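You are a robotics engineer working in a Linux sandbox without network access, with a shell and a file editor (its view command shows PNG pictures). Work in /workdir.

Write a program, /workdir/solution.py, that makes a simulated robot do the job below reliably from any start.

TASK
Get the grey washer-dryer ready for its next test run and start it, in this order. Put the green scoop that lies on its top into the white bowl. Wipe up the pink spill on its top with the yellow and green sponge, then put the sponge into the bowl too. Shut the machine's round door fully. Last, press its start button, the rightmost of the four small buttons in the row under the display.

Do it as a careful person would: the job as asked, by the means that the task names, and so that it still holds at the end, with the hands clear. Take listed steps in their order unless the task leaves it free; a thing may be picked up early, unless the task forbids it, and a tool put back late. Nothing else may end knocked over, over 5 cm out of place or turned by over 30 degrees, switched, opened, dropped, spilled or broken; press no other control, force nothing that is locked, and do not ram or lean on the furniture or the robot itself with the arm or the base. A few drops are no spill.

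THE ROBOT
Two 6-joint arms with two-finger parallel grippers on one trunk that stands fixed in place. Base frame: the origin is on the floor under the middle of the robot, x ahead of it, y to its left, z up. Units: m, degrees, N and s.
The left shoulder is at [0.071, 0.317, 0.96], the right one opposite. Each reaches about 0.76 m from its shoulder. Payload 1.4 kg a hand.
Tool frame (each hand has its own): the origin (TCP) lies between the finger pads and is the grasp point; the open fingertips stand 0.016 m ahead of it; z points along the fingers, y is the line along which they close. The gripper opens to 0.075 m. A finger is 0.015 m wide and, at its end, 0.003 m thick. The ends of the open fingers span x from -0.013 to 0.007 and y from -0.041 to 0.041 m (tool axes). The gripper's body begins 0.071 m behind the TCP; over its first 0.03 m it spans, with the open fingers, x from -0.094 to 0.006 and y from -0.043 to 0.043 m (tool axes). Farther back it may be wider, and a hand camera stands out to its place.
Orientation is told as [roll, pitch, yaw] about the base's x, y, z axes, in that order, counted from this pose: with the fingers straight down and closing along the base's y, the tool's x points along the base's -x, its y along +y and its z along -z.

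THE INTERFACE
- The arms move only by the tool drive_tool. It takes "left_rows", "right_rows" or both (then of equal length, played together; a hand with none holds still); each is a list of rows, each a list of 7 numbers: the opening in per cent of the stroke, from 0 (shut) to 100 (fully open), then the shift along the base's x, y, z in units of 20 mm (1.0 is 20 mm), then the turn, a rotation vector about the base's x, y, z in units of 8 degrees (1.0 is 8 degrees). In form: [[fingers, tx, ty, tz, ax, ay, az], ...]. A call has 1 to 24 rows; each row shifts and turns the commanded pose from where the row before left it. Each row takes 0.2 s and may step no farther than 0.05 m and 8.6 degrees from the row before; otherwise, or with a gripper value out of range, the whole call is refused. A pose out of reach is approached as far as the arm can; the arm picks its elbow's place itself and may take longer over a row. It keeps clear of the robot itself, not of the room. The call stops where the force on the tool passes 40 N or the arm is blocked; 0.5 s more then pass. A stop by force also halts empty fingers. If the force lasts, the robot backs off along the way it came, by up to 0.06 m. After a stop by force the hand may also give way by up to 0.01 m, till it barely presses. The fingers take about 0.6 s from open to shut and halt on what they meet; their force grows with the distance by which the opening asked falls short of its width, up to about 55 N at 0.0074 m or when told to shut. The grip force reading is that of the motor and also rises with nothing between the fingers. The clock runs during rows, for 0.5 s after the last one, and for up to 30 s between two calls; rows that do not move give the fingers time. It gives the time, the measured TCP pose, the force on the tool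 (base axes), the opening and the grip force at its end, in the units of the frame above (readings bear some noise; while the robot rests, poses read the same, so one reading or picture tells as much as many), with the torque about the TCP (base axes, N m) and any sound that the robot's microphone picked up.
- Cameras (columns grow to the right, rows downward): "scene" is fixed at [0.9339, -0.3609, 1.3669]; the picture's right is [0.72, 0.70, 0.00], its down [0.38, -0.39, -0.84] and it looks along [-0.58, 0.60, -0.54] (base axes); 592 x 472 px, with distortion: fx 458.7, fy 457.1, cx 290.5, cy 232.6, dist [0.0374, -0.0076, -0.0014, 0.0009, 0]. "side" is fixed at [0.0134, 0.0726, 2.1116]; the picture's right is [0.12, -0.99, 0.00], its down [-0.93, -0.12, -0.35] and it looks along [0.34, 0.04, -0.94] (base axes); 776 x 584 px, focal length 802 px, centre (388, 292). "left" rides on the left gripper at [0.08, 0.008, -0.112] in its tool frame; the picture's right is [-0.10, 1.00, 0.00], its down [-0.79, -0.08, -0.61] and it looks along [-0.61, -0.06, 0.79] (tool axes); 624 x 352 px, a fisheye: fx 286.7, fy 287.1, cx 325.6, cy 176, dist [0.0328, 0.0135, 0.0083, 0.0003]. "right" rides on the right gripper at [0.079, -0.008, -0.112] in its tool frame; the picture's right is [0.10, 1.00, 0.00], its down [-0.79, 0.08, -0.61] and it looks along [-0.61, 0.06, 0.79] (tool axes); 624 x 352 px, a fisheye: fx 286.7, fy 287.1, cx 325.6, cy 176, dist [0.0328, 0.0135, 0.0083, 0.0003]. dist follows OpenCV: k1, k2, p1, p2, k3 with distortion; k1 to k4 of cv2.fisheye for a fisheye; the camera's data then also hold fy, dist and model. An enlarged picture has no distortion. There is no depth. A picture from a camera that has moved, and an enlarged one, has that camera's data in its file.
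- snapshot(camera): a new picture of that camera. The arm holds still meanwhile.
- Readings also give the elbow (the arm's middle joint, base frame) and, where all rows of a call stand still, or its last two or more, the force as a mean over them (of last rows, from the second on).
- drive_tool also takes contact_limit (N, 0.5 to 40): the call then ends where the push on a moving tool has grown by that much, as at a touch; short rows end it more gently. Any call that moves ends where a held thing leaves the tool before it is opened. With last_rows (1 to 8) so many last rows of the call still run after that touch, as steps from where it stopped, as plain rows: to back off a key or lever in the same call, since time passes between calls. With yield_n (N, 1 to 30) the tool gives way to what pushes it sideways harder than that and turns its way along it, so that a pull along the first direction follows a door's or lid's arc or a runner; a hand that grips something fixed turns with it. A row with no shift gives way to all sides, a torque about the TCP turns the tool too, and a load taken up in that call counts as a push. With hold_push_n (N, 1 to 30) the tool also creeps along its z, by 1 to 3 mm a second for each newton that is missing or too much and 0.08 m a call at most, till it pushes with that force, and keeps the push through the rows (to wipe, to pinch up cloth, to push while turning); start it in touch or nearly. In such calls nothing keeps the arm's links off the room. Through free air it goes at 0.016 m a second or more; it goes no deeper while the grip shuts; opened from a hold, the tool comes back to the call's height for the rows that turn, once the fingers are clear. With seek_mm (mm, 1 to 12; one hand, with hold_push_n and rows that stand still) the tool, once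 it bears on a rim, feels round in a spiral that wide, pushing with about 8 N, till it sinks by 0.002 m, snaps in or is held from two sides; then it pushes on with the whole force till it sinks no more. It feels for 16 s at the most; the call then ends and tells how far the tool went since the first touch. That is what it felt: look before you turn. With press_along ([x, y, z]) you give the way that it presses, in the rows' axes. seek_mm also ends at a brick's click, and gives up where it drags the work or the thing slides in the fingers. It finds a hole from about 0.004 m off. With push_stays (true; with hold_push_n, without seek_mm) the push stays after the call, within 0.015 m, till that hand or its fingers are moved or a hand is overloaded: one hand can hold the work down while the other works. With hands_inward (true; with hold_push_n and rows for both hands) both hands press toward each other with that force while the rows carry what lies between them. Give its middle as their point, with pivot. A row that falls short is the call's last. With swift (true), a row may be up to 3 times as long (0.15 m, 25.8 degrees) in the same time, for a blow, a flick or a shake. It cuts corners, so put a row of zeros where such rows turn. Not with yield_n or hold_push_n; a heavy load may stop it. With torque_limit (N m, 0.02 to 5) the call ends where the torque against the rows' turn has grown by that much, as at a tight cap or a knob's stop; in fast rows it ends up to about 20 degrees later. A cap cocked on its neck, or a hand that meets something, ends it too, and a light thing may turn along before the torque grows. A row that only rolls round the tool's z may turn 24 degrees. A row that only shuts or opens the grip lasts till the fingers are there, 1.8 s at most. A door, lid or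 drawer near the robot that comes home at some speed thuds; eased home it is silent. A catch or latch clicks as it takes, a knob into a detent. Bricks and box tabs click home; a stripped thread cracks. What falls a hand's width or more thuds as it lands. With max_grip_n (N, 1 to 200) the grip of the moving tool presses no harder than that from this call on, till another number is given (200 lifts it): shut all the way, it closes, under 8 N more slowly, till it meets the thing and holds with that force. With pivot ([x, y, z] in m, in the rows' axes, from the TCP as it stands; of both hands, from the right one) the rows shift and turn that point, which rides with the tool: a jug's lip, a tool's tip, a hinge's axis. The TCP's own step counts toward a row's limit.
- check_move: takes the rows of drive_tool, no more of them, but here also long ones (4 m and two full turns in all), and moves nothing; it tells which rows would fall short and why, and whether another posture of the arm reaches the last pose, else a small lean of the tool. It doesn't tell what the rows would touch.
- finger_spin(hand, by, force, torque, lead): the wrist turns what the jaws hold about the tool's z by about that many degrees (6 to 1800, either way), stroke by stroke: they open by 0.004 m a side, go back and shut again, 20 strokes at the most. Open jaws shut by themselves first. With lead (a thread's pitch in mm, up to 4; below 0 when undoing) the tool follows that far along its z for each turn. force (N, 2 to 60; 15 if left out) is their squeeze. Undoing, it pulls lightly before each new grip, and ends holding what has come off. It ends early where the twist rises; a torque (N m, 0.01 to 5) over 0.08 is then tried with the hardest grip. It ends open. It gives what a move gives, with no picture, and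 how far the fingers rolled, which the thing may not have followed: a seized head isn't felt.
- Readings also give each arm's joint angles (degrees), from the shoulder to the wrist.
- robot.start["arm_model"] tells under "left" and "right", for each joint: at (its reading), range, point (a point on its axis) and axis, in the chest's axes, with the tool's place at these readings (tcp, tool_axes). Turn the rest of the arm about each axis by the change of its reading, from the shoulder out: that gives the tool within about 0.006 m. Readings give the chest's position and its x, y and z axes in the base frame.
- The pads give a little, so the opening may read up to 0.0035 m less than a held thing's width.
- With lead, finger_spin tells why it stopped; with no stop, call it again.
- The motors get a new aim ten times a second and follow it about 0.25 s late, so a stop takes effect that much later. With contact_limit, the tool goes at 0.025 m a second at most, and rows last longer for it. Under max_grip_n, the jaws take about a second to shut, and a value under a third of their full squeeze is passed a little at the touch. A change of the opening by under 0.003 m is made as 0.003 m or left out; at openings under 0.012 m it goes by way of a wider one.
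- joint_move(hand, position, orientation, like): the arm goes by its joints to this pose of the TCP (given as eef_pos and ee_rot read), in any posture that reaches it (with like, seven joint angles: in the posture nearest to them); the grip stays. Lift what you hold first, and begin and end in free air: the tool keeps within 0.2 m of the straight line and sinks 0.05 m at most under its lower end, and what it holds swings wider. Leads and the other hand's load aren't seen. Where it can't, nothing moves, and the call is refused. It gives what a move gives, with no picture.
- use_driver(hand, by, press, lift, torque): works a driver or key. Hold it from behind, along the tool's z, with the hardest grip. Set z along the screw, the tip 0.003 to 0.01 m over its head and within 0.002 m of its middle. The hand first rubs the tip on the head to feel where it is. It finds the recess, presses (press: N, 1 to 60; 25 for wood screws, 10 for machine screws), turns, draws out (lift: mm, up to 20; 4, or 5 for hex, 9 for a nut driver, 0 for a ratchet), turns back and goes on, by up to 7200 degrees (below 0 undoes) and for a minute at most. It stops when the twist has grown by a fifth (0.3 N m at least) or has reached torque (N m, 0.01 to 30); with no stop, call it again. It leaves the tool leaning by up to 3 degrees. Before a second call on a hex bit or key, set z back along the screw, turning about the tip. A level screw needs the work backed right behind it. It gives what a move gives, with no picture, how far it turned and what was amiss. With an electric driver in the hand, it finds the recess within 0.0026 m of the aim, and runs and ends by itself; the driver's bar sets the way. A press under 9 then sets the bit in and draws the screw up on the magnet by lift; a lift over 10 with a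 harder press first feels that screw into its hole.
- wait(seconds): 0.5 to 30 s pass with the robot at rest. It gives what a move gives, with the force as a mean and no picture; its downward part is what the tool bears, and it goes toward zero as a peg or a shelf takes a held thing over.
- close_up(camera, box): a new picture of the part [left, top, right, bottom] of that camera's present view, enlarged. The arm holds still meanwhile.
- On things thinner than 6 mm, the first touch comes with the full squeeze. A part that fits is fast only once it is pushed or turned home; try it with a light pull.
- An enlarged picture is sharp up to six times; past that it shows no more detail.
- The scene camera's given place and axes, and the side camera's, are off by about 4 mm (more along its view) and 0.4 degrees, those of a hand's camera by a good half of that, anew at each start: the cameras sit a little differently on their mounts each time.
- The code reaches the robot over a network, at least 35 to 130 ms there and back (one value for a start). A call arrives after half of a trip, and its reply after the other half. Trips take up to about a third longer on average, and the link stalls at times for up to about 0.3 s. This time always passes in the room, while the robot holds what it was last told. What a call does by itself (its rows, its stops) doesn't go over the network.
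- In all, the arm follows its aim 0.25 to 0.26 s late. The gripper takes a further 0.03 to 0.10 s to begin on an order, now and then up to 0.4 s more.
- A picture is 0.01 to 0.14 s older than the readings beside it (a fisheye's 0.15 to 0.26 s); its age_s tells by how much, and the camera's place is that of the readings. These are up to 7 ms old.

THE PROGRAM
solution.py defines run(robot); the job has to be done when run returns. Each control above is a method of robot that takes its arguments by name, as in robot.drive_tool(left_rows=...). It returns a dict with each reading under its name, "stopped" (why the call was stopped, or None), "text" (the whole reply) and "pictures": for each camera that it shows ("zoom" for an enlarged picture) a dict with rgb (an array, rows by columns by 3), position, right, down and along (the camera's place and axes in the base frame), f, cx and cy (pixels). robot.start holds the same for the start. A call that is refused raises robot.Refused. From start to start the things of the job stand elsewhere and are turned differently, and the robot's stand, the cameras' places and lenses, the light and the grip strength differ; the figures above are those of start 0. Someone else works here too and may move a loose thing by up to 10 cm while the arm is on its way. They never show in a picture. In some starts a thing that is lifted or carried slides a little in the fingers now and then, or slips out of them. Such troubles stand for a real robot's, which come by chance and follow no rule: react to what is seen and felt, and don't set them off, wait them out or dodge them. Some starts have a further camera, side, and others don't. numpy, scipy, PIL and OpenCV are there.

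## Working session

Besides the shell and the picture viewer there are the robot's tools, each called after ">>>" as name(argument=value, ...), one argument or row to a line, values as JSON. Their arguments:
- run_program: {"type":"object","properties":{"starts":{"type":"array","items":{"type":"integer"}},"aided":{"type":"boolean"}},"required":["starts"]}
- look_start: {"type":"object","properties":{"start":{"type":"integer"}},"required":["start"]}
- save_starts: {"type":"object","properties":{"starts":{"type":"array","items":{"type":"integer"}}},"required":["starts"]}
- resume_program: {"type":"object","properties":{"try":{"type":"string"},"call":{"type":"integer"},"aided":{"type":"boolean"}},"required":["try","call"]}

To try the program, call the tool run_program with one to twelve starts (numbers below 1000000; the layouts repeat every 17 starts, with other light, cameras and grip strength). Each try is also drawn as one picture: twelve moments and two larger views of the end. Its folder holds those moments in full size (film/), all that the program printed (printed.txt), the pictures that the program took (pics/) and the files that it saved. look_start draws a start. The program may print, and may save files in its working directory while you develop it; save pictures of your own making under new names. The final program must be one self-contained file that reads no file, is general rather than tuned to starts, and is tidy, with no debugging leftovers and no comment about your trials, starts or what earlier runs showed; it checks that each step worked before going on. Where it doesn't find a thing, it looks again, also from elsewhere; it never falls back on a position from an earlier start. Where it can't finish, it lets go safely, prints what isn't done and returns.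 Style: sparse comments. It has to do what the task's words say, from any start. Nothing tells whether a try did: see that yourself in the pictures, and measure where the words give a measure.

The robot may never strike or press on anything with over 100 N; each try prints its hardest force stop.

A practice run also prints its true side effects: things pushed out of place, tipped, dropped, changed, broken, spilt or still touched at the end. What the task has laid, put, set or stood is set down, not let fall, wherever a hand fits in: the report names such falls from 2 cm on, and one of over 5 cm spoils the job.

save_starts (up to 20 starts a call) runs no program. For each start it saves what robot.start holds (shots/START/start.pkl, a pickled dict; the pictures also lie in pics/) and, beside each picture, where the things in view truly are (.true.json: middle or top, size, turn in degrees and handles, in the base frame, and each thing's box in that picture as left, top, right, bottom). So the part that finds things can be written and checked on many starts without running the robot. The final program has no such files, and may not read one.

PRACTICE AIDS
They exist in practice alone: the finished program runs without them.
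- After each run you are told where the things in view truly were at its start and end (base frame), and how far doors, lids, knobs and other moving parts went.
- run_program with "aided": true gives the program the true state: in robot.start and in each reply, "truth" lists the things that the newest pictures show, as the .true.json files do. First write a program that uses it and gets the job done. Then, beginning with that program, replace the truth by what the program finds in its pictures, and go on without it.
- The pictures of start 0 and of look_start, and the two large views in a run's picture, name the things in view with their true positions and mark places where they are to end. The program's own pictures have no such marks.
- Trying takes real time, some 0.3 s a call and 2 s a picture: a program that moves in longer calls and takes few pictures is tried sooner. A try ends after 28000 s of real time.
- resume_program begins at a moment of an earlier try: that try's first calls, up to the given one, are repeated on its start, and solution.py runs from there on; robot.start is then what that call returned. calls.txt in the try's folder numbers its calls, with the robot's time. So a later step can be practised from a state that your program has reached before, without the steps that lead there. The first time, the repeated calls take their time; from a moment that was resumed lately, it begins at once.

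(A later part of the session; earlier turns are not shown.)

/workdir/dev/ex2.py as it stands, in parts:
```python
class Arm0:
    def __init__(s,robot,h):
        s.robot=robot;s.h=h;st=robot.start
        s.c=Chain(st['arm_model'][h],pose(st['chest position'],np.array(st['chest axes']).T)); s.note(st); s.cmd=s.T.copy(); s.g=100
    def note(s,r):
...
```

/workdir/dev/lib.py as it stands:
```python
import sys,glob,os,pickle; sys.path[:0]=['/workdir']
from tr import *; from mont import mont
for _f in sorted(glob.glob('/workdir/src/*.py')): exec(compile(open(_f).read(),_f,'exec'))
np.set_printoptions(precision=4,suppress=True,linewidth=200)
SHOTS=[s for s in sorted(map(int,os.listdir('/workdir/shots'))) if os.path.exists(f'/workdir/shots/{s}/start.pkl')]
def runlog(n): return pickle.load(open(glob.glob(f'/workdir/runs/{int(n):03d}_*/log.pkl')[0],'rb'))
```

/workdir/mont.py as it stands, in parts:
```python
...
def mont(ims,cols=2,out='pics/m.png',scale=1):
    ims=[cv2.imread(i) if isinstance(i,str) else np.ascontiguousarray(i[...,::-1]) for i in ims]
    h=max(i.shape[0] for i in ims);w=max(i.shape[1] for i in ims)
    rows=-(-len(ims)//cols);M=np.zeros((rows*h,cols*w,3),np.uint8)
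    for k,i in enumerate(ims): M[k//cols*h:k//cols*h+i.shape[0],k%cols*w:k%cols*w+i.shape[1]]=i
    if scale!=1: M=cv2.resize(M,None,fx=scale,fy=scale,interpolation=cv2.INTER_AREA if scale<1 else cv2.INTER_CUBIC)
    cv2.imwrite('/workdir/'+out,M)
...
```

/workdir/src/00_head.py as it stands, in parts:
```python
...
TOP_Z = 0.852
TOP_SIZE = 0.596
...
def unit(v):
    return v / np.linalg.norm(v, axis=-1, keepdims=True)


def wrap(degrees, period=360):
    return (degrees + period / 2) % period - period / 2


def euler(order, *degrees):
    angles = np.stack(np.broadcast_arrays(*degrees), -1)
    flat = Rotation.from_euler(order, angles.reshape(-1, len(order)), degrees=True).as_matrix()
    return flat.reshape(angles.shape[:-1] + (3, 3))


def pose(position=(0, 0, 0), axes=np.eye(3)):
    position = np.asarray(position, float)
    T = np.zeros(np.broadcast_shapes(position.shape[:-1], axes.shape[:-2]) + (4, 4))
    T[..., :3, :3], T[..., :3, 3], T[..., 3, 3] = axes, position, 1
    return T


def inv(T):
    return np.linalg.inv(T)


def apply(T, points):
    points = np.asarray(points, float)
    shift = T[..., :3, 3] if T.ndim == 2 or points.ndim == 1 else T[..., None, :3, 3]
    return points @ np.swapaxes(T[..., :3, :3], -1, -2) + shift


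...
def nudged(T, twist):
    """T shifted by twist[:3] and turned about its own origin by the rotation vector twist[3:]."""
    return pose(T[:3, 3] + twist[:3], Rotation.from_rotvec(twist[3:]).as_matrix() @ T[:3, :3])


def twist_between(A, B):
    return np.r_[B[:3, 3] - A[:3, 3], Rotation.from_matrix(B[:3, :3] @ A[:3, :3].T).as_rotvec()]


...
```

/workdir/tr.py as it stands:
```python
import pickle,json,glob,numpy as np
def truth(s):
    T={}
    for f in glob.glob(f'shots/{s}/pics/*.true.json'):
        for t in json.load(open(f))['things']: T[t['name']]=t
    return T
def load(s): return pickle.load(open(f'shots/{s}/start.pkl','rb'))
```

View /workdir/pics/m.png

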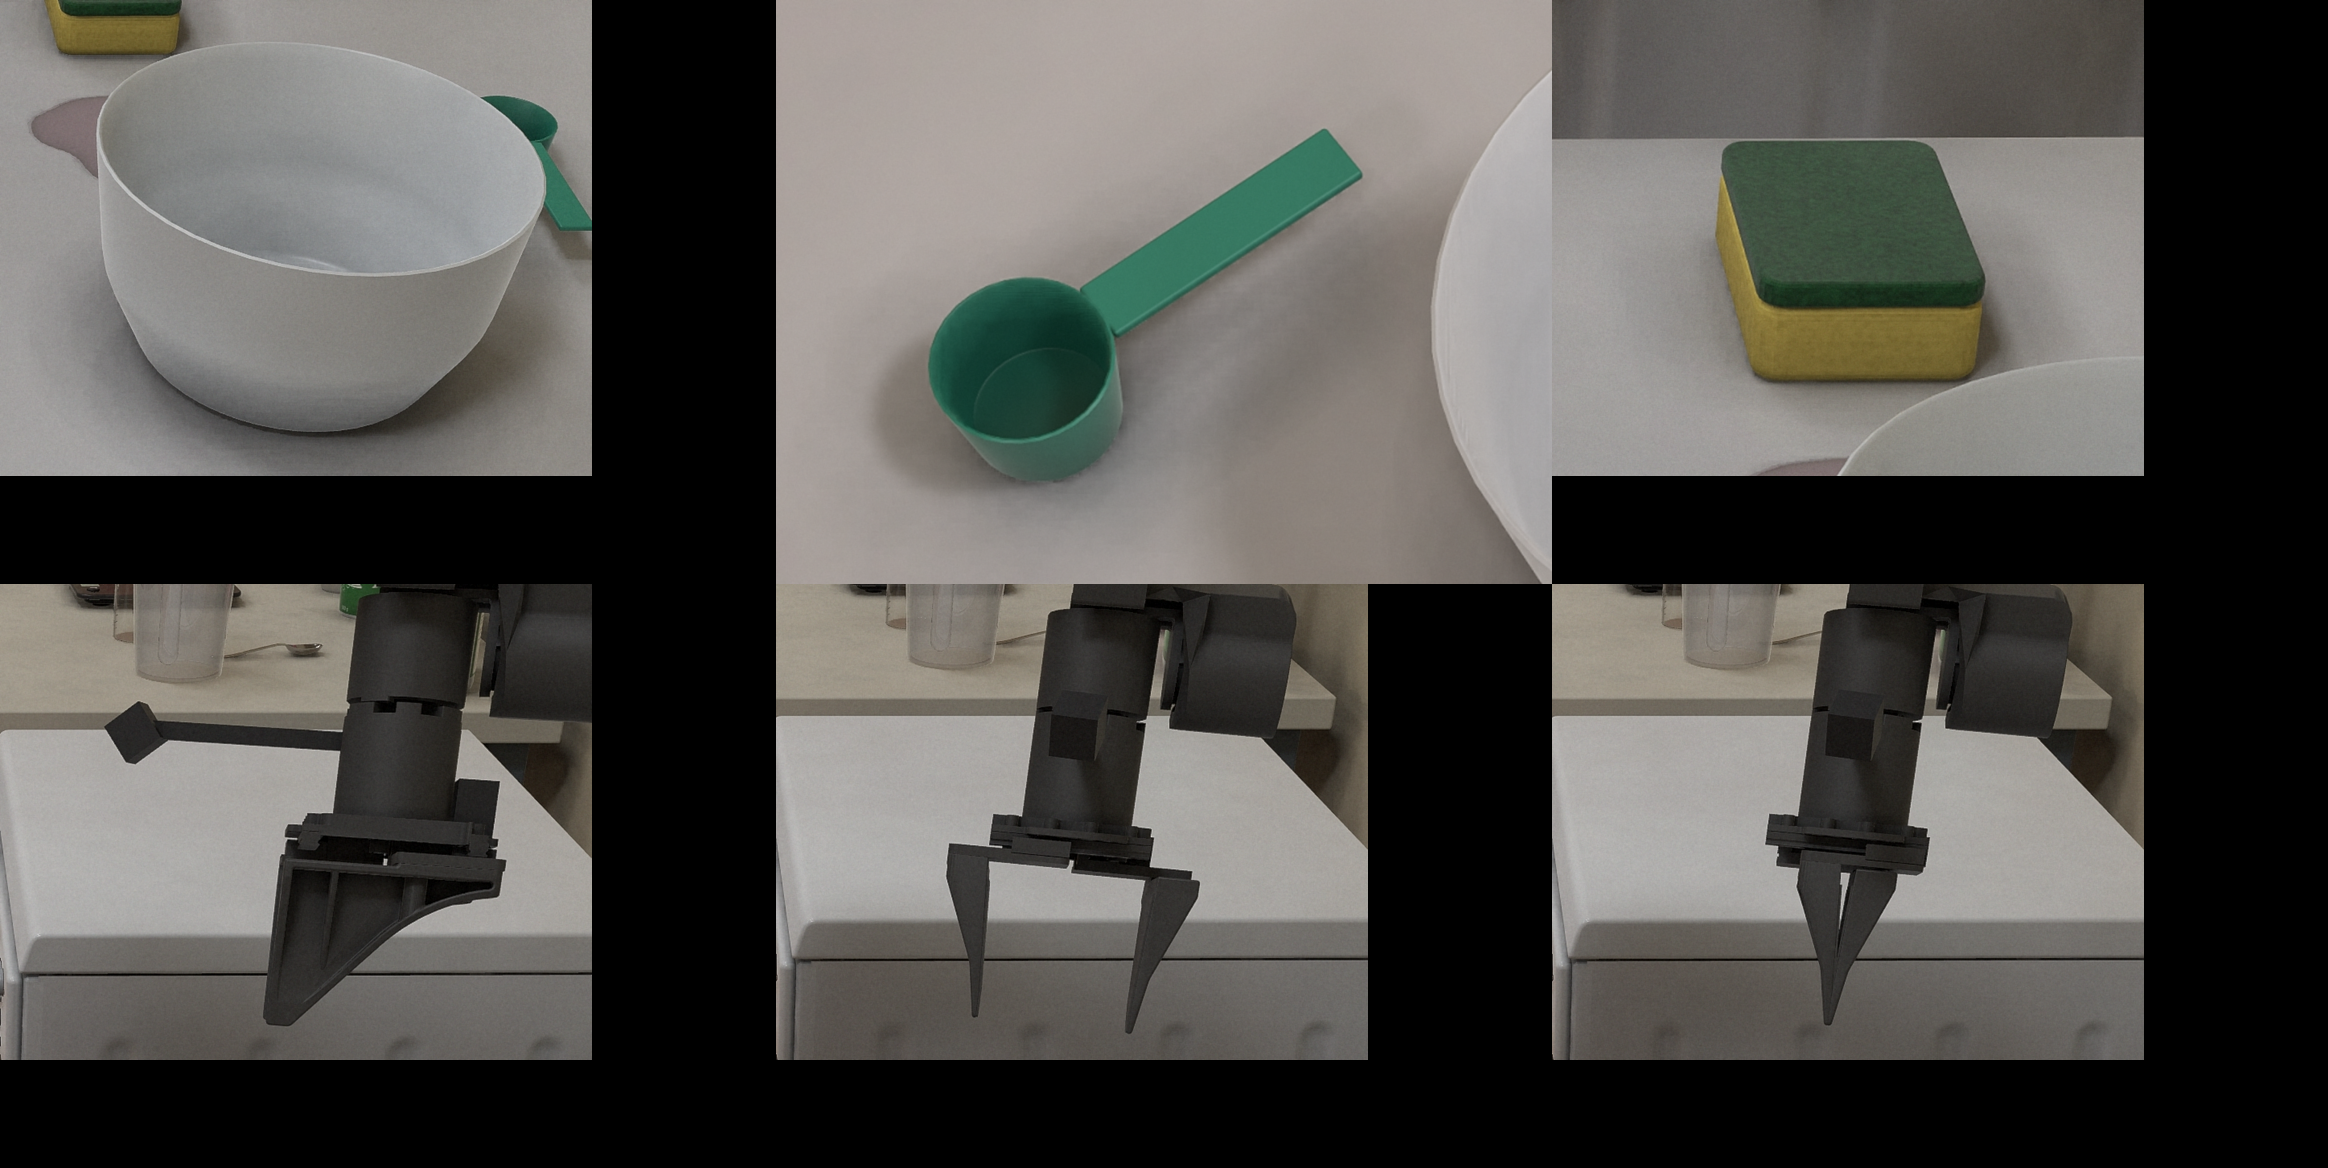

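```bash
cd /workdir; cat > src/20_view.py <<'E'


class View:
    """A picture with its lens and the camera's pose T; hidden marks the pixels that show the hand."""

    def __init__(self, picture):
        self.rgb = cv2.GaussianBlur(np.asarray(picture["rgb"], np.float32), (0, 0), 0.8) + 1
        axes = np.array([picture["right"], picture["down"], picture["along"]], float).T
        self.T = pose(picture["position"], Rotation.from_matrix(axes).as_matrix())
        self.focal = np.array([picture["f"], picture.get("fy", picture["f"])], float)
        self.centre = np.array([picture["cx"], picture["cy"]]) - 0.5
        self.fisheye = picture.get("model") == "fisheye"
        self.dist = picture.get("dist", np.zeros(5))
        self.size = np.array(self.rgb.shape[1::-1])
        self.hidden = np.zeros(self.rgb.shape[:2], bool)

    def _bend(self, xy):
        r2 = np.minimum((xy ** 2).sum(-1, keepdims=True), 2.0)
        if self.fisheye:
            return xy * np.polyval([*self.dist[3::-1], 1], r2)
        k1, k2, p1, p2, k3 = self.dist
        p = np.array([p2, p1])
        return xy * (np.polyval([k3, k2, k1, 1], r2) + 2 * np.clip(xy @ p, -0.1, 0.1)[..., None]) + r2 * p

    def project(self, points, T=None):
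        q = apply(inv(self.T if T is None else T), points)
        if self.fisheye:
            r = np.linalg.norm(q[..., :2], axis=-1, keepdims=True) + 1e-12
            xy = q[..., :2] * np.arctan2(r, q[..., 2:]) / r
        else:
            xy = q[..., :2] / np.maximum(q[..., 2:], 1e-3)
        return self._bend(xy) * self.focal + self.centre

    def rays(self, pixels):
        xy = bent = (np.asarray(pixels, float) - self.centre) / self.focal
        for _ in range(12):
            xy = xy + bent - self._bend(xy)
        r = np.linalg.norm(xy, axis=-1, keepdims=True) + 1e-12
        depth = r / np.tan(r) if self.fisheye else np.ones_like(r)
        return unit(np.concatenate([xy, depth], -1)) @ self.T[:3, :3].T

    def on_level(self, pixels, z):
        d = self.rays(pixels)
        return self.T[:3, 3] + d * (z - self.T[2, 3]) / np.minimum(d[..., 2:], -1e-3)

    def at(self, pixels, image=None):
        image = np.asarray(self.rgb if image is None else image, np.float32)
        grid = np.clip(pixels, -9, 9999).astype(np.float32).reshape(-1, pixels.shape[-2], 2)
        return cv2.remap(image, grid, None, cv2.INTER_LINEAR).reshape(pixels.shape[:-1] + image.shape[2:])

    def shows(self, pixels):
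        return self.at(pixels, ~self.hidden) > 0.99


def chroma(rgb):
    """Red against green and yellow against blue, whatever the brightness."""
    r, g, b = np.moveaxis(np.log(rgb + 8), -1, 0)
    return np.stack([r - g, (r + g) / 2 - b], -1)


def top_step(inner, outer, white):
    """How much two neighbouring colours look like the rim of the machine's top, from 0 to 1."""
    bright_in, bright_out = np.log(inner.mean(-1) + 8), np.log(outer.mean(-1) + 8)
    tint_in, tint_out = (np.linalg.norm(chroma(c) - chroma(white), axis=-1) for c in (inner, outer))
    step = np.maximum(bright_in - bright_out + 1.5 * (tint_out - tint_in), 0)
    dull = np.maximum(np.log(white.mean() + 8) - bright_in, 0)
    return step / (step + 0.12) * np.exp(-(dull / 0.35) ** 2 - (tint_in / 0.12) ** 2)


def align(view, points, along, outward, strength, pivot, spread, reach):
    """Move the camera so that known edge points fall on the picture's edges.

    spread is the covariance of the twist about pivot, reach the search width in pixels.
    Returns the twist, its information matrix and the number of points that agree.
    """
    mount, twist = inv(pivot) @ view.T, np.zeros(6)
    root, random = np.linalg.cholesky(spread), np.random.default_rng(0)

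    def pixels(of, t):
        return view.project(of, nudged(pivot, t) @ mount)

    for width in (reach, 5, 3):
        here = pixels(points, twist)
        normal = unit(pixels(points + 1e-3 * along, twist) - here + 1e-9)[:, ::-1] * [1, -1]
        normal *= np.sign(((pixels(points + 1e-3 * outward, twist) - here) * normal).sum(1))[:, None]
        slope = np.stack([((pixels(points, twist + 1e-3 * d) - here) * normal).sum(1) / 1e-3 for d in root.T], 1)
        offsets = np.arange(-width - 2, width + 2.1, 0.5)
        line = here[:, None] + offsets[:, None] * normal[:, None]
        colour, shown, offsets = view.at(line), view.shows(line), offsets[4:-4]
        score = strength(colour[:, :-8], colour[:, 8:]) * (shown[:, :-8] & shown[:, 8:])
        sharp = np.linalg.norm(colour[:, 5:-3] - colour[:, 3:-5], axis=-1)
        use = score.max(1) > 0.15
        if use.sum() < 12:
            return np.zeros(6), np.zeros((6, 6)), 0
        score, sharp, slope, rows = score[use], sharp[use], slope[use], np.arange(use.sum())
        score *= sharp >= ndimage.maximum_filter1d(sharp, 5, axis=1)
        now = np.linalg.solve(root, twist)
        steps = random.normal(size=(1500, 6)) if width > 5 else np.zeros((1, 6))
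        for blur in (8, 5, 3, 2, 1.2) if width > 5 else (2, 1.2):
            near = score[:, None, :] * np.exp(-0.5 * ((offsets[:, None] - offsets) / blur) ** 2).astype(np.float32)
            value, target = near.max(2), offsets[near.argmax(2)]
            for _ in range(3):
                index = np.clip(np.rint((steps @ slope.T + width) * 2), 0, len(offsets) - 1).astype(int)
                weight = value[rows, index]
                best = np.argsort(0.5 * ((steps + now) ** 2).sum(1) - weight.sum(1))[:150]
                weighted = weight[best, None, :] * slope.T / blur ** 2
                wanted = weighted @ target[rows, index[best]][..., None] - now[:, None]
                steps = np.linalg.solve(weighted @ slope + np.eye(6), wanted)[..., 0]
        twist = twist + root @ steps[0]
    information = inv(root).T @ (weighted[0] @ slope) @ inv(root)
    return twist, information, int((weight[best[0]] > 0.15).sum())


def spread_of(metres, degrees):
    return np.diag(np.repeat([metres, np.radians(degrees)], 3) ** 2)
E
cat > src/30_machine.py <<'E'


class Machine:
    """Its frame T sits at the middle of the top's front edge: x to the right, y into it, z up."""

    def __init__(self, T):
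        self.T = T

    def point(self, x, y, z):
        return apply(self.T, np.stack(np.broadcast_arrays(x, y, z), -1))

    def grid(self, step, z=0.0):
        ticks = np.arange(step / 2, TOP_SIZE, step)
        return self.point(ticks - TOP_SIZE / 2, ticks[:, None], z)

    def inset(self, points):
        """How far inside the top's outline the points lie."""
        local = apply(inv(self.T), points)
        return TOP_SIZE / 2 - np.maximum(abs(local[..., 0]), abs(local[..., 1] - TOP_SIZE / 2))

    def white(self, view):
        pixels = view.project(self.grid(0.02)[2:-2, 2:-2])
        colours = view.at(pixels)[view.shows(pixels)]
        if len(colours) < 10:
            return np.full(3, 180.0)
        level = colours.mean(1)
        return np.median(colours[level >= 0.7 * np.percentile(level, 85)], 0)

    def align(self, view, pivot, spread, reach):
        turns = euler("z", np.repeat([0, 90, 180, 270], 50))
        run = np.tile(np.linspace(-0.48, 0.48, 50), 4)[:, None]
        along, outward = turns[:, :, 0] @ self.T[:3, :3].T, turns[:, :, 1] @ self.T[:3, :3].T
        points = self.point(0, TOP_SIZE / 2, -0.001) + TOP_SIZE * (outward / 2 + run * along)
        white = self.white(view)
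        return align(view, points, along, outward, lambda a, b: top_step(a, b, white), pivot, spread, reach)
E
cat >> dev/lib.py <<'E'
def true_machine(T):
    o=np.array(T['grey washer-dryer door']['pivot']); o[2]=TOP_Z
    return Machine(pose(o,euler('z',-45))@pose([0.2025,0.010,0]))
def outline(M):
    t=np.linspace(0,TOP_SIZE,40);h=TOP_SIZE/2
    return np.vstack([M.point(t-h,0,0),M.point(t-h,TOP_SIZE,0),M.point(-h,t,0),M.point(h,t,0)])
def dots(im,px,c,r=1):
    for p in np.reshape(px,(-1,2)):
        if np.all(np.abs(p)<5000): cv2.circle(im,(int(round(p[0])),int(round(p[1]))),r,c,-1)
def readT(r,h): return pose(r[h+'_eef_pos'],euler('xyz',*r[h+'_ee_rot'])@np.diag([-1,1,-1]))
def tw(t): return '%s %s'%((t[:3]*1000).round(1),np.degrees(t[3:]).round(1))
E
cat > dev/a3.py <<'E'
from lib import *
import time
L=runlog(4); M=true_machine(truth(0)); ims=[]
for n,k,r in L:
    if 'left_eef_pos' in r: T=readT(r,'left'); q=r['left_joint angles']
    if 'left' in r['pictures']:
        v=View(r['pictures']['left']); t0=time.time()
        t,I,c=M.align(v,T,spread_of(0.008,3),45)
        print(n,q,tw(t),'sd',tw(np.sqrt(np.diag(inv(I+inv(spread_of(0.008,3)))))),c,round(time.time()-t0,2))
        im=r['pictures']['left']['rgb'].copy(); dots(im,v.project(outline(M)),(255,0,0)); dots(im,v.project(outline(M),nudged(T,t)@inv(T)@v.T),(0,255,0)); ims.append(im)
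print(list(r))
mont(ims,3,scale=0.8)
E
python3 dev/a3.py
```

```text
start [-56.2, 24.5, 0.0, 96.0, 59.4, 90.2, -56.0] [ 1.6 -5.4 -0.6] [-1.5  0.5  1.9] sd [0.7 3.5 2.7] [0.1 0.4 0.2] 82 0.1
snapshot [-22.1, 28.3, 0.0, 52.5, 80.4, 82.4, -20.5] [-2.7 -5.7  0.2] [-1.4  0.7  2.6] sd [1.  1.9 0.9] [0.1 0.2 0.2] 113 0.09
snapshot [-19.5, 30.8, 0.0, 39.0, 87.4, 84.7, -12.8] [-2.5 -4.3  0.3] [-1.3  0.7  2.2] sd [1.1 3.  1. ] [0.2 0.2 0.2] 107 0.09
snapshot [-23.5, 10.2, 0.0, 63.8, 83.5, 91.0, 1.7] [ 0.1 -6.6  2.2] [-1.1  0.1  1.9] sd [1.4 2.1 1.7] [0.2 0.2 0.2] 108 0.08
snapshot [-20.2, 56.1, 0.0, 16.0, 80.9, 79.7, -21.0] [-4.3 -0.5 -2.4] [-1.7  1.   2.2] sd [2.5 5.2 1.2] [0.4 0.2 0.5] 77 0.07
snapshot [-20.1, 56.1, 0.0, 16.0, 80.9, 79.8, -21.0] [-4.4 -2.7 -2.1] [-1.6  1.   2.1] sd [2.4 4.9 1.1] [0.3 0.2 0.5] 76 0.08
snapshot [-20.1, 47.7, 0.0, 41.7, 65.2, 79.8, -20.9] [-3.3  0.9 -3.8] [-1.7  1.   1.9] sd [3.7 6.5 1.6] [0.4 0.2 0.7] 68 0.07
snapshot [-18.7, 56.2, 0.0, 19.2, 78.6, 81.3, -18.6] [-3.3 -0.3 -3.7] [-1.9  1.2  1.8] sd [3.  6.1 1.4] [0.4 0.2 0.6] 69 0.07
snapshot [-3.7, 49.7, 0.0, 39.0, 70.3, 88.3, -5.1] [-2.6 -2.8 -0.7] [-0.9  1.   2.2] sd [1.7 3.2 0.8] [0.2 0.2 0.3] 64 0.06
snapshot [-20.9, 27.0, 0.0, 73.8, 69.2, 94.5, 21.3] [19.5 -3.1  4.9] [1.1 1.2 1.4] sd [2.7 5.1 2.1] [0.3 0.3 0.3] 54 0.06
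snapshot [-29.6, 26.0, 0.0, 85.3, 69.0, 88.8, -76.2] [ 2.2 -5.5  1.3] [-1.1  1.2  2.1] sd [3.1 3.6 1.9] [0.5 0.3 0.1] 93 0.06
snapshot [-29.8, 27.2, 0.0, 94.1, 57.7, 89.1, -76.4] [ 4.  -4.2  2.6] [-1.2  1.1  1.9] sd [3.5 4.  1.9] [0.5 0.3 0.1] 77 0.05
['stopped', 'text', 'taken', 'pictures']
```

View /workdir/pics/m.png

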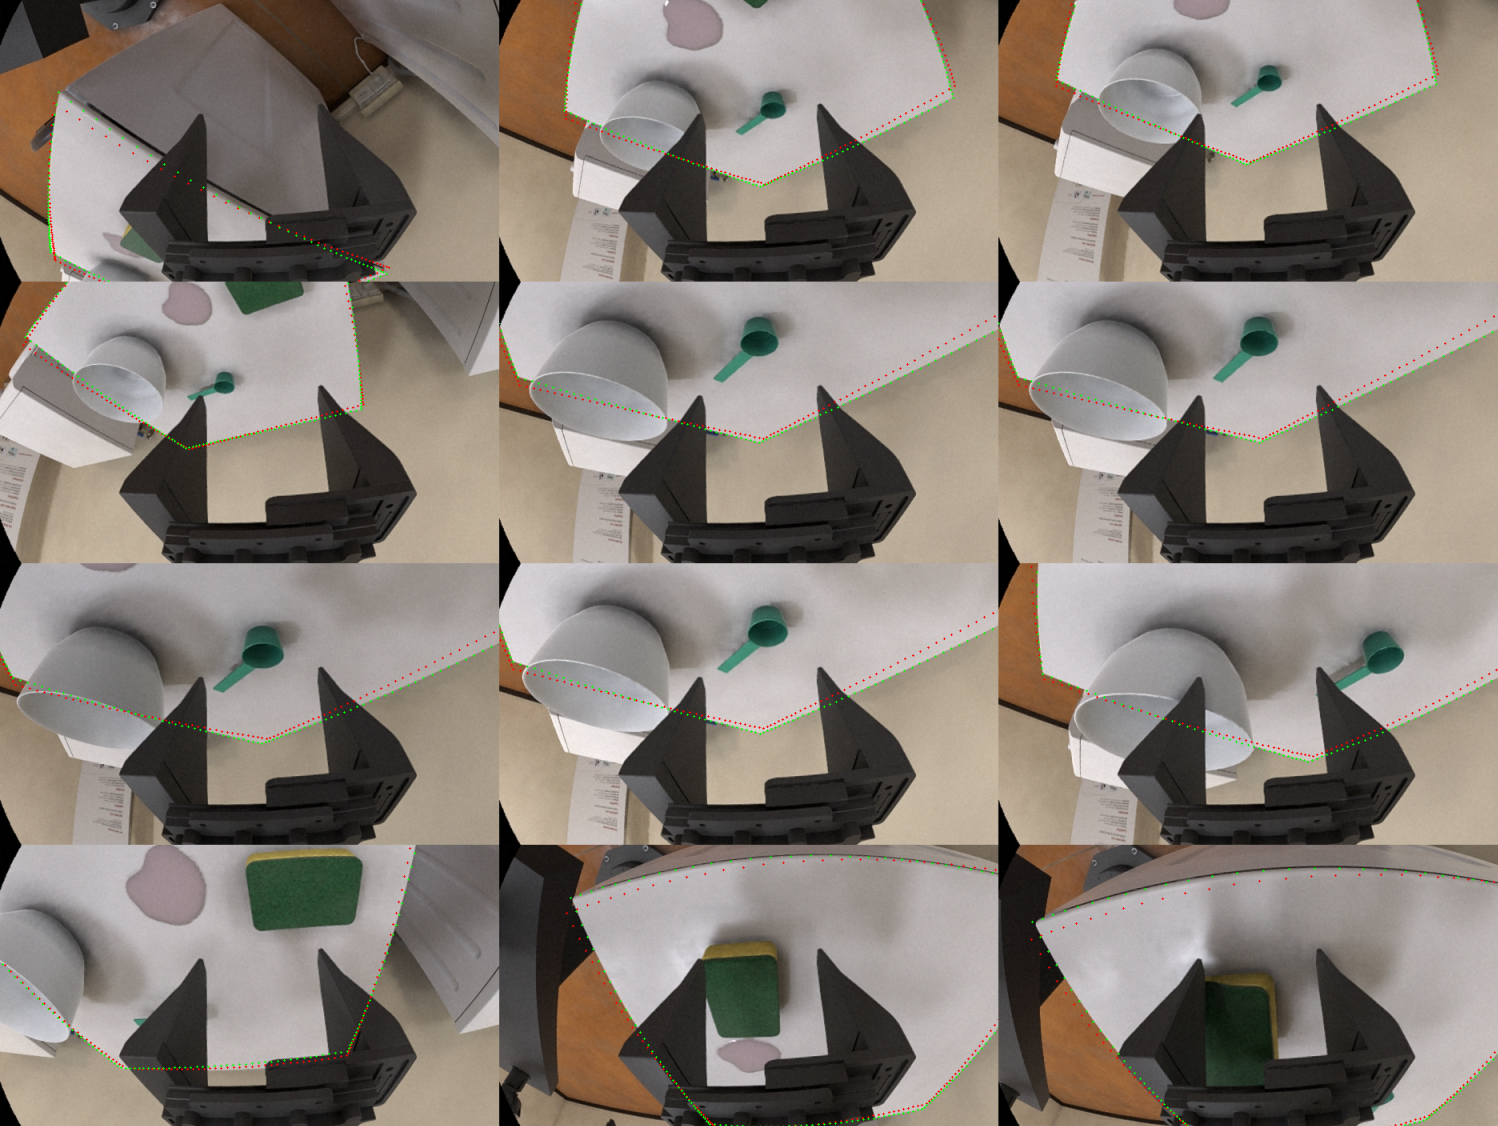

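```bash
cd /workdir; cat > dev/a4.py <<'E'
from lib import *
A=[];ims={'left':[],'right':[]}
for s in SHOTS:
    r=load(s); M=true_machine(truth(s)); T=readT(r,'left'); v=View(r['pictures']['left'])
    t,I,c=M.align(v,T,spread_of(0.008,3),45); A.append(t)
    if s<14: print(s,tw(t),c)
    for h in ims:
        v=View(r['pictures'][h]); T=readT(r,h); v.T=inv(T)@v.T
        ys=np.arange(-0.08,0.08,0.0002); zs=np.arange(0.03,-0.08,-0.0002)
        P=np.stack(np.broadcast_arrays(0.005,ys,zs[:,None]),-1)
        ims[h].append(v.at(v.project(P)))
        if s==0: print(h,v.T.round(4).tolist())
A=np.array(A);print(tw(A.mean(0)),tw(A.std(0)))
out=[]
for h in ims:
    m=np.clip(np.mean(ims[h],0)*1.8,0,255).astype(np.uint8)
    for y in(-.0375,0,.0375): m[::4,int((y+.08)/.0002)]=(255,0,0)
    for z in(.016,0,-.02,-.04,-.06): m[int((.03-z)/.0002),::4]=(255,0,0)
    out.append(m)
mont(out,2)
E
python3 dev/a4.py
```

```text
0 [ 1.6 -5.4 -0.6] [-1.5  0.5  1.9] 82
left [[-0.0985, -0.7875, -0.6084, 0.0804], [0.9951, -0.0787, -0.0594, 0.0081], [-0.0011, -0.6113, 0.7914, -0.1122], [0.0, 0.0, 0.0, 1.0]]
right [[0.0961, -0.7881, -0.608, 0.0797], [0.9954, 0.0752, 0.0598, -0.0078], [-0.0014, -0.6109, 0.7917, -0.1124], [0.0, 0.0, 0.0, 1.0]]
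1 [-6.3  2.2 -0.9] [2.3 0.2 3.2] 71
2 [-3.7 -2.6 -0.7] [-2.3 -2.5  0.8] 94
3 [-6.   8.4 -1.5] [ 2.2 -2.5 -0.8] 89
4 [ 0.4 -7.6 -2.9] [-1.9  0.1 -3.9] 84
5 [-3.2  0.1 -1.2] [ 0.2  0.5 -2.3] 98
6 [  2.7 -11.6  -0.5] [-3.   0.8 -0.3] 92
7 [-2.2 -9.  -5. ] [-0.7  1.6 -1. ] 93
8 [-5.  -0.6 -2.7] [ 0.7 -1.1  1. ] 94
9 [-6.   5.2 -4.1] [ 0.8 -2.6  0.9] 81
10 [ -5.2 -11.1   6.4] [-0.8  2.8 -1. ] 68
11 [  4.3 -12.9  -4.5] [-3.5 -0.1 -0. ] 89
12 [-11.3   6.1  -0.9] [ 3.  -2.6 -1.5] 97
13 [-9.6  0.3  2.3] [-0.1 -1.8  0.8] 100
[-1.8 -3.9 -1.4] [-1.  -0.7  0.4] [5.  7.2 3.1] [2.3 1.5 2.1]
```

View /workdir/pics/m.png

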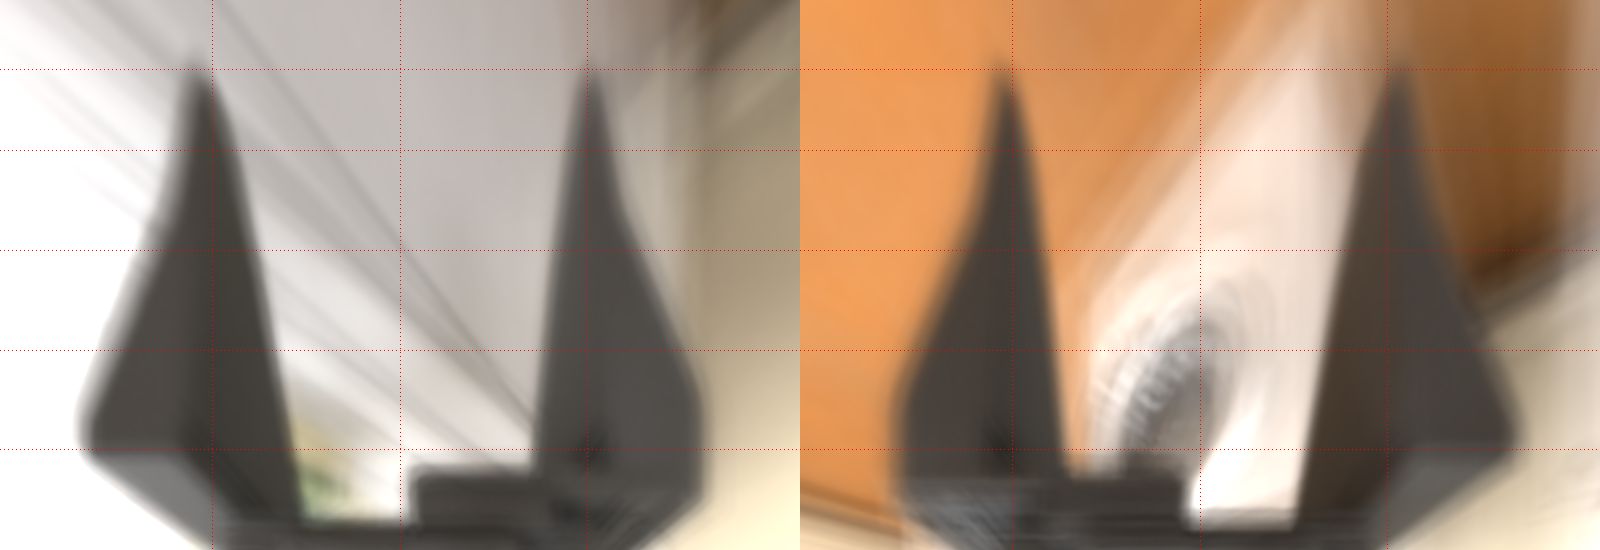

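```bash
cd /workdir; cat >> src/30_machine.py <<'E'


def find_machine(views):
    """The bright square at the top's height that has green things on it; its front faces the robot."""
    step, found = 0.006, []
    ticks, side = np.arange(-0.9, 0.9, step), round(TOP_SIZE / step)
    for yaw in np.arange(0, 90, 1.5):
        frame = pose([0.6, 0, TOP_Z], euler("z", yaw))
        plane = apply(frame, np.stack(np.broadcast_arrays(ticks[:, None], ticks, 0), -1))
        score, green = 0, 0
        for view in views:
            pixels = view.project(plane)
            colour, shown = view.at(pixels), view.shows(pixels)
            tint = chroma(colour)
            pale = np.log(np.maximum(colour.mean(-1), 70)) - 1.5 * np.linalg.norm(tint, axis=-1)
            green = green + ndimage.uniform_filter(1.0 * (tint[..., 0] < -0.3), side)
            for axis in (0, 1):
                rise = ndimage.correlate1d(pale, [-0.5, -0.5, 0, 0.5, 0.5], axis) * ndimage.minimum_filter(shown, 5)
                for sign in (1, -1):
                    edge = ndimage.uniform_filter1d(np.clip(sign * rise, 0, 0.2), side, 1 - axis)
                    score = score + np.roll(edge, sign * (side // 2), axis)
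        score = score * np.where(green > 5e-4, 1, 0.4) / len(views)
        found.append((score.max(), yaw, *plane.reshape(-1, 3)[score.argmax()]))
    score, yaw, *middle = max(found)
    if score < 0.2:
        return None
    away = np.degrees(np.arctan2(middle[1], middle[0])) - 90
    machine = Machine(pose(middle, euler("z", away + wrap(yaw - away, 90))) @ pose([0, -TOP_SIZE / 2, 0]))
    loose = spread_of(0.004, 0.4) + np.diag([0.02, 0.02, 0, 0, 0, 0.03]) ** 2
    twist = np.mean([machine.align(view, machine.T, loose, 15)[0] for view in views], 0)
    return Machine(nudged(machine.T, -twist * [1, 1, 0, 0, 0, 1]))
E
cat > dev/a5.py <<'E'
from lib import *
import time
for cams in(['scene'],['scene','side']):
  E=[]
  for s in SHOTS:
    r=load(s); M=true_machine(truth(s)); t0=time.time(); m=find_machine([View(r['pictures'][c]) for c in cams])
    e=twist_between(M.T,m.T) if m else np.ones(6); E.append(e)
    if np.abs(e).max()>0.018: print(cams,s,tw(e))
  print(tw(np.mean(E,0)),tw(np.std(E,0)),time.time()-t0)
# bowl profile
L=runlog(4); v=View(L[1][2]['pictures']['zoom']); v0=View(L[0][2]['pictures']['scene']); M=true_machine(truth(0))
t,I,c=M.align(v0,v0.T,spread_of(0.005,0.4),15); v.T=nudged(v.T,t); print(tw(t),c)
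im=cv2.resize(L[1][2]['pictures']['zoom']['rgb'],None,fx=2,fy=2)
a=np.linspace(0,6.28,120)
for r_,h in[(0.087,0.1),(0.083,0.075),(0.078,0.05),(0.068,0.025),(0.057,0.01),(0.045,0.0)]:
    dots(im,2*v.project(np.stack([0.626+r_*np.cos(a),0.266+r_*np.sin(a),0.852+h+0*a],-1))+.5,(255,0,0))
mont([im],1,scale=0.8)
E
python3 dev/a5.py
```

```text
[0.8 2.8 0. ] [0.  0.  0.1] [5.4 5.2 0. ] [0.  0.  0.3] 1.0367732048034668
[1.8 3.1 0. ] [0. 0. 0.] [2.9 2.7 0. ] [0.  0.  0.2] 2.002182960510254
[-7.7  3.   4.7] [ 0.1 -0.3 -0. ] 154
```

View /workdir/pics/m.png

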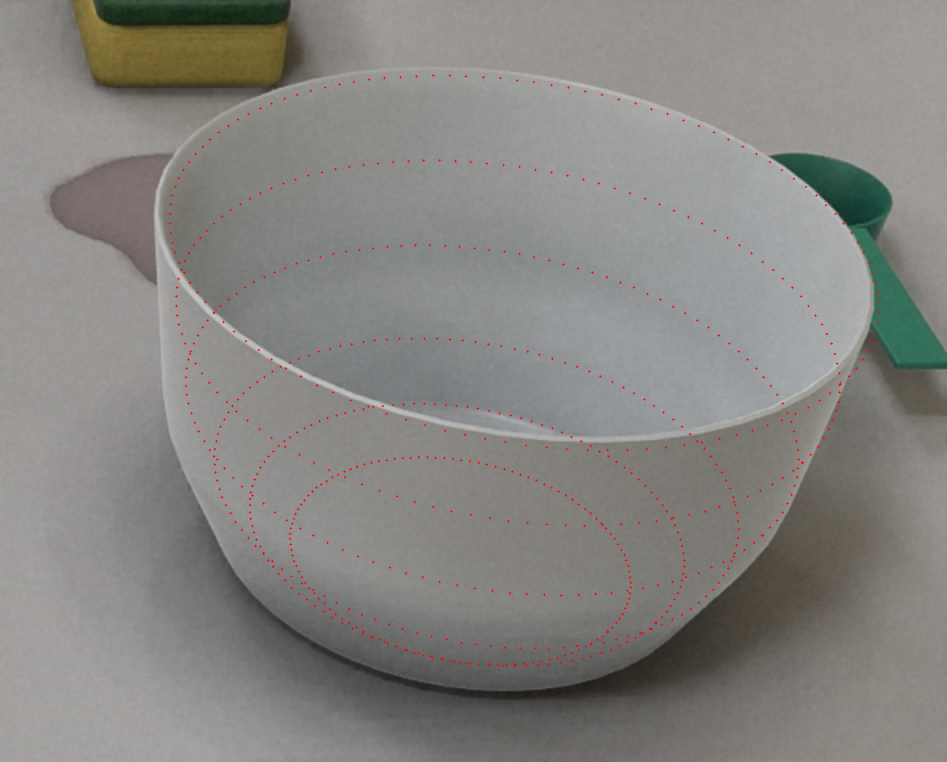

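```bash
cd /workdir; cat > src/40_things.py <<'E'


def ring(radius, z, count=20):
    a = np.linspace(0, 2 * np.pi, count, endpoint=False)
    return np.stack(np.broadcast_arrays(radius * np.cos(a), radius * np.sin(a), z), -1)


def lattice(xs, ys, zs):
    return np.stack(np.meshgrid(xs, ys, zs), -1).reshape(-1, 3)


class Bowl:
    PROFILE = np.array([[0, 0.006], [0.05, 0.006], [0.07, 0.025], [0.081, 0.05], [0.087, 0.1]])
    RADIUS, HEIGHT = PROFILE[-1]

    def __init__(self, xy):
        self.foot = np.array([*xy[:2], TOP_Z])

    def off_axis(self, points):
        return np.linalg.norm((points - self.foot)[..., :2], axis=-1)

    def distance(self, points):
        r, h, gap = self.off_axis(points), points[..., 2] - TOP_Z, np.inf
        for (r0, h0), (dr, dh) in zip(self.PROFILE, np.diff(self.PROFILE, axis=0)):
            t = np.clip(((r - r0) * dr + (h - h0) * dh) / (dr * dr + dh * dh), 0, 1)
            gap = np.minimum(gap, np.hypot(r - r0 - t * dr, h - h0 - t * dh))
        return gap

    def drop(self, points):
        """How far the points lie above the bowl's inner surface."""
        return points[..., 2] - TOP_Z - np.interp(self.off_axis(points), *self.PROFILE.T)

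    def outline(self, view, rim_only=False):
        rings = np.vstack([ring(r, h, 36) for r, h in self.PROFILE[-1 if rim_only else 1:]])
        return hull_mask(view, [rings + self.foot])


def hull_mask(view, parts, grow=0):
    mask = np.zeros(view.hidden.shape, np.uint8)
    for points in parts:
        pixels = np.clip(np.rint(view.project(points)), -3000, 3000).astype(np.int32)
        cv2.fillConvexPoly(mask, cv2.convexHull(pixels), 1)
    return cv2.dilate(mask, np.ones((2 * grow + 1,) * 2, np.uint8)) > 0


def find_bowl(views, machine):
    """The place on the top where a circle of the rim's size and height follows an edge all round."""
    spokes = ring(1.0, 0.0, 72)

    def support(middles):
        total, count = 0, 0
        for view in views:
            rim = middles[:, None] + Bowl.RADIUS * spokes
            here = view.project(rim)
            along = unit(np.roll(here, 1, 1) - np.roll(here, -1, 1) + 1e-9)
            across = along[..., ::-1] * [1, -1]
            grey = np.log(view.rgb.mean(-1) + 8)
            a, b, c = (view.at(here + k * across, grey) for k in (-2, 0, 2))
            d, e = (view.at(here + k * along, grey) for k in (-2, 2))
            edge = np.maximum(np.maximum(2 * b - a - c, 0) + abs(a - c) - 2 * abs(d - e), 0)
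            seen = view.shows(here) & (b > np.log(0.45 * machine.white(view).mean()))
            total, count = total + (edge / (edge + 0.04) * seen).sum(1), count + seen.sum(1)
        return total / (count + 20 * len(views))

    middles = machine.grid(0.006, Bowl.HEIGHT)[6:-6, 6:-6].reshape(-1, 3)
    for span, keep in ((0.004, 12), (0.001, 1)):
        near = np.linspace(-span, span, 5)
        middles = (middles[np.argsort(-support(middles))[:keep], None] + lattice(near, near, [0])).reshape(-1, 3)
    score = support(middles)
    return Bowl(middles[score.argmax()]) if score.max() > 0.25 else None


class Thing:
    """A loose thing: its convex parts, the ways it can lie, and its pose T when last seen."""

    def __init__(self, name, parts, lies, hues):
        self.name, self.parts, self.lies, self.hues = name, parts, lies, hues
        self.points = np.vstack(parts)
        self.T = None

    def pixels(self, view, machine):
        white = machine.white(view)
        red, green, blue = np.moveaxis(view.rgb / white, -1, 0)
        tint = np.stack([green - red, green - blue], -1) / (green[..., None] + 0.06)
        soft = cv2.GaussianBlur(tint, (0, 0), 1.2)
        hue = np.degrees(np.arctan2(soft[..., 1], soft[..., 0]))
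        mask = (np.linalg.norm(tint, axis=-1) > 0.19) & (hue > self.hues[0]) & (hue < self.hues[1])
        return ndimage.binary_opening(mask & ~view.hidden, np.ones((2, 2)))

    def misfit(self, T, eye, rays):
        """How far the rays pass outside the outline of the thing at T, in radians."""
        ahead = unit(rays.mean(0))
        side = unit(np.cross(ahead, [0.3, 0.5, 0.1]))
        basis = np.stack([side, np.cross(ahead, side), ahead], 1)
        seen, gaps = rays @ basis, []
        seen = seen[:, :2] / seen[:, 2:]
        for part in self.parts:
            flat = (apply(T, part) - eye) @ basis
            flat = flat[:, :2] / np.maximum(flat[:, 2:], 0.01)
            hull = flat[cv2.convexHull(flat.astype(np.float32), returnPoints=False)[:, 0]]
            normals = unit(np.roll(hull, -1, 0) - hull + 1e-12)[:, ::-1] * [1, -1]
            gaps.append((seen @ normals.T - (hull * normals).sum(1)).max(1))
        return np.min(gaps, 0)

    def fit(self, view, blob, guesses, spread):
        """The pose near one of the guesses whose outline matches the blob, and their overlap."""
        contours = cv2.findContours(blob.astype(np.uint8), cv2.RETR_EXTERNAL, cv2.CHAIN_APPROX_NONE)[0]
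        edge = np.vstack(contours)[:, 0]
        edge = edge[::max(1, len(edge) // 120)]
        free = ndimage.binary_erosion(~view.hidden, iterations=2)[edge[:, 1], edge[:, 0]]
        rays, fits = view.rays(edge), []
        for guess in guesses:
            def residuals(x):
                gap = self.misfit(nudged(guess, x * spread), view.T[:3, 3], rays) * view.focal[0] + 0.5
                return np.r_[np.where(gap > 0, gap / (1 + gap ** 2) ** 0.2, free * np.arcsinh(gap)), 2 * x]

            result = least_squares(residuals, np.zeros(6), max_nfev=25, ftol=1e-3)
            T = nudged(guess, result.x * spread)
            model = hull_mask(view, [apply(T, part) for part in self.parts]) & ~view.hidden
            fits.append(((model & blob).sum() / (model | blob).sum(), T))
        return max(fits, key=lambda fit: fit[0])

    def find(self, view, machine):
        """Its pose on the machine's top and how well that matches the picture."""
        mask = self.pixels(view, machine)
        labels, count = ndimage.label(ndimage.binary_dilation(mask, iterations=2))
        sizes, best = np.bincount(labels[mask], minlength=count + 1), (0, None)
        for label in np.argsort(-sizes)[:8]:
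            blob = ndimage.binary_fill_holes(ndimage.binary_closing(mask & (labels == label)))
            if blob.sum() < 40:
                break
            middle = view.on_level(np.argwhere(blob).mean(0)[::-1], TOP_Z + 0.02)
            area = blob.sum() * (np.linalg.norm(middle - view.T[:3, 3]) / view.focal[0]) ** 2
            if machine.inset(middle) < 0 or not 3e-4 < area < 0.016:
                continue
            for rank, lie in enumerate(self.lies):
                if best[0] > 0.87:
                    break
                middle[2] = TOP_Z - (self.points @ lie.T)[:, 2].min()
                guesses = pose(middle, euler("z", np.arange(0, 360, 45)) @ lie)
                match, T = self.fit(view, blob, guesses, np.array([0.03, 0.03, 0.0015, 0, 0, 1.0]))
                best = max(best, (match - 0.04 * (rank > 0), T), key=lambda fit: fit[0])
        return best


def make_scoop():
    cup = np.vstack([ring(0.021, 0.014), ring(0.0175, -0.014)]) - [0.025, 0, 0]
    handle = lattice(np.linspace(-0.005, 0.068, 8), [-0.0075, 0.0075], [0.011, 0.014])
    lies = [np.eye(3), euler("x", 180), euler("xy", 83, 8), euler("xy", -83, 8), euler("y", 18)]
    return Thing("scoop", [cup, handle], lies, (0, 31))


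def make_sponge():
    corners = lattice([-0.0385, 0, 0.0385], [-0.0235, 0.0235], [-0.0155, 0.0155])
    block = (corners[:, None] + ring(0.0085, 0, 8)).reshape(-1, 3)
    return Thing("sponge", [block], [np.eye(3), euler("x", 90), euler("y", 90)], (31, 116))


def find_spill(view, machine):
    """Over a 2 mm grid on the top: which cells the picture shows, and which of them are pink."""
    pixels = view.project(machine.grid(0.002))
    colour = view.at(pixels) / machine.white(view)
    red, green, blue = np.moveaxis(np.log(colour + 0.02), -1, 0)
    seen = view.shows(pixels) & (colour.mean(-1) > 0.4) & (red - green > -0.12) & (green - blue < 0.2)
    seen = ndimage.binary_erosion(seen, iterations=2)
    pink = (red + blue) / 2 - green
    pink -= np.median(pink[seen]) if seen.any() else 0
    return seen, ndimage.binary_opening(seen & (pink > 0.045) & (red - green > 0.05), np.ones((2, 2)))
E
cat > dev/a6.py <<'E'
from lib import *
import time
sc,sp=make_scoop(),make_sponge()
for cam in('scene','side'):
  E=[]
  for s in SHOTS:
    r=load(s); TT=truth(s); M=true_machine(TT); v=View(r['pictures'][cam]); t0=time.time()
    t,I,c=M.align(v,v.T,spread_of(0.006,0.5),15); v.T=nudged(v.T,t)
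    b=find_bowl([v],M); t1=time.time()
    if b is None: print(s,'nobowl'); continue
    v.hidden|=b.outline(v)
    m1,T1=sc.find(v,M); m2,T2=sp.find(v,M); seen,pink=find_spill(v,M)
    if T1 is None or T2 is None: print(s,'none',m1,m2); continue
    R=M.T[:3,:3]; loc=lambda d:(d@R)[:2]*1000
    e=np.r_[loc(b.foot-TT['weighing bowl']['centre']),loc(apply(T1,[0.011,0,0])-TT['powder scoop']['centre']),wrap(np.degrees(np.arctan2(T1[1,0],T1[0,0]))+45),T1[2,2],m1,loc(T2[:3,3]-TT['sponge']['centre']),wrap(np.degrees(np.arctan2(T2[1,0],T2[0,0]))+45,180),m2,pink.sum()]
    E.append(e)
    if np.abs(e[:-1]).max()>7 or min(m1,m2)<0.78: print(s,e.round(2),round(t1-t0,1),round(time.time()-t1,1))
  print(cam,np.median(E,0).round(2),np.std(E,0).round(2))
E
python3 dev/a6.py
```

```text
0 [ -2.71  -1.83  -1.21  -0.66  -0.1    1.     0.75   0.22  -2.83   0.12   0.87 211.  ] 0.3 1.2
10 [  -0.59   -0.07  -41.35  -35.17 -100.44    0.12    0.79   -0.33   -1.43    0.79    0.89  849.  ] 0.2 0.9
11 [ -0.59  -2.88  -0.86  -0.12   0.46   1.     0.76   0.37  -2.51   1.04   0.87 450.  ] 0.2 1.1
13 [-6.58 -2.18 -4.83 -1.05 -0.26  1.    0.73  7.03 -2.66 -9.01  0.83 75.  ] 0.2 1.1
17 [ 0.47 -2.53  2.65 -1.52  0.68  1.    0.75  4.04 -2.16 -2.39  0.82  7.  ] 0.2 1.4
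21 [  4.35  -2.89   2.46 -10.29 -17.17   1.     0.75   2.46  -2.81  -0.4    0.83 709.  ] 0.2 1.0
105 [ -4.47  -3.95  34.38  -2.4    6.28   1.     0.28   2.44  -3.43  -0.81   0.85 371.  ] 0.2 1.3
50002 [  0.47  -4.65   1.95  -7.28 -11.37   0.12   0.83   1.04  -3.19   0.73   0.92 898.  ] 0.2 0.9
scene [ -0.59  -2.53  -0.09  -1.47  -0.24   1.     0.86   0.44  -2.37   0.27   0.89 536.5 ] [  1.98   1.07   9.08   5.86  16.75   0.2    0.11   1.59   0.66   1.7    0.03 262.06]
side [  2.59  -3.23   1.77  -1.99  -0.77   1.     0.92   0.95  -2.61  -0.03   0.95 929.  ] [ 0.57  2.31  0.62  1.65  0.16  0.    0.02  0.5   1.88  0.96  0.01 74.76]
```

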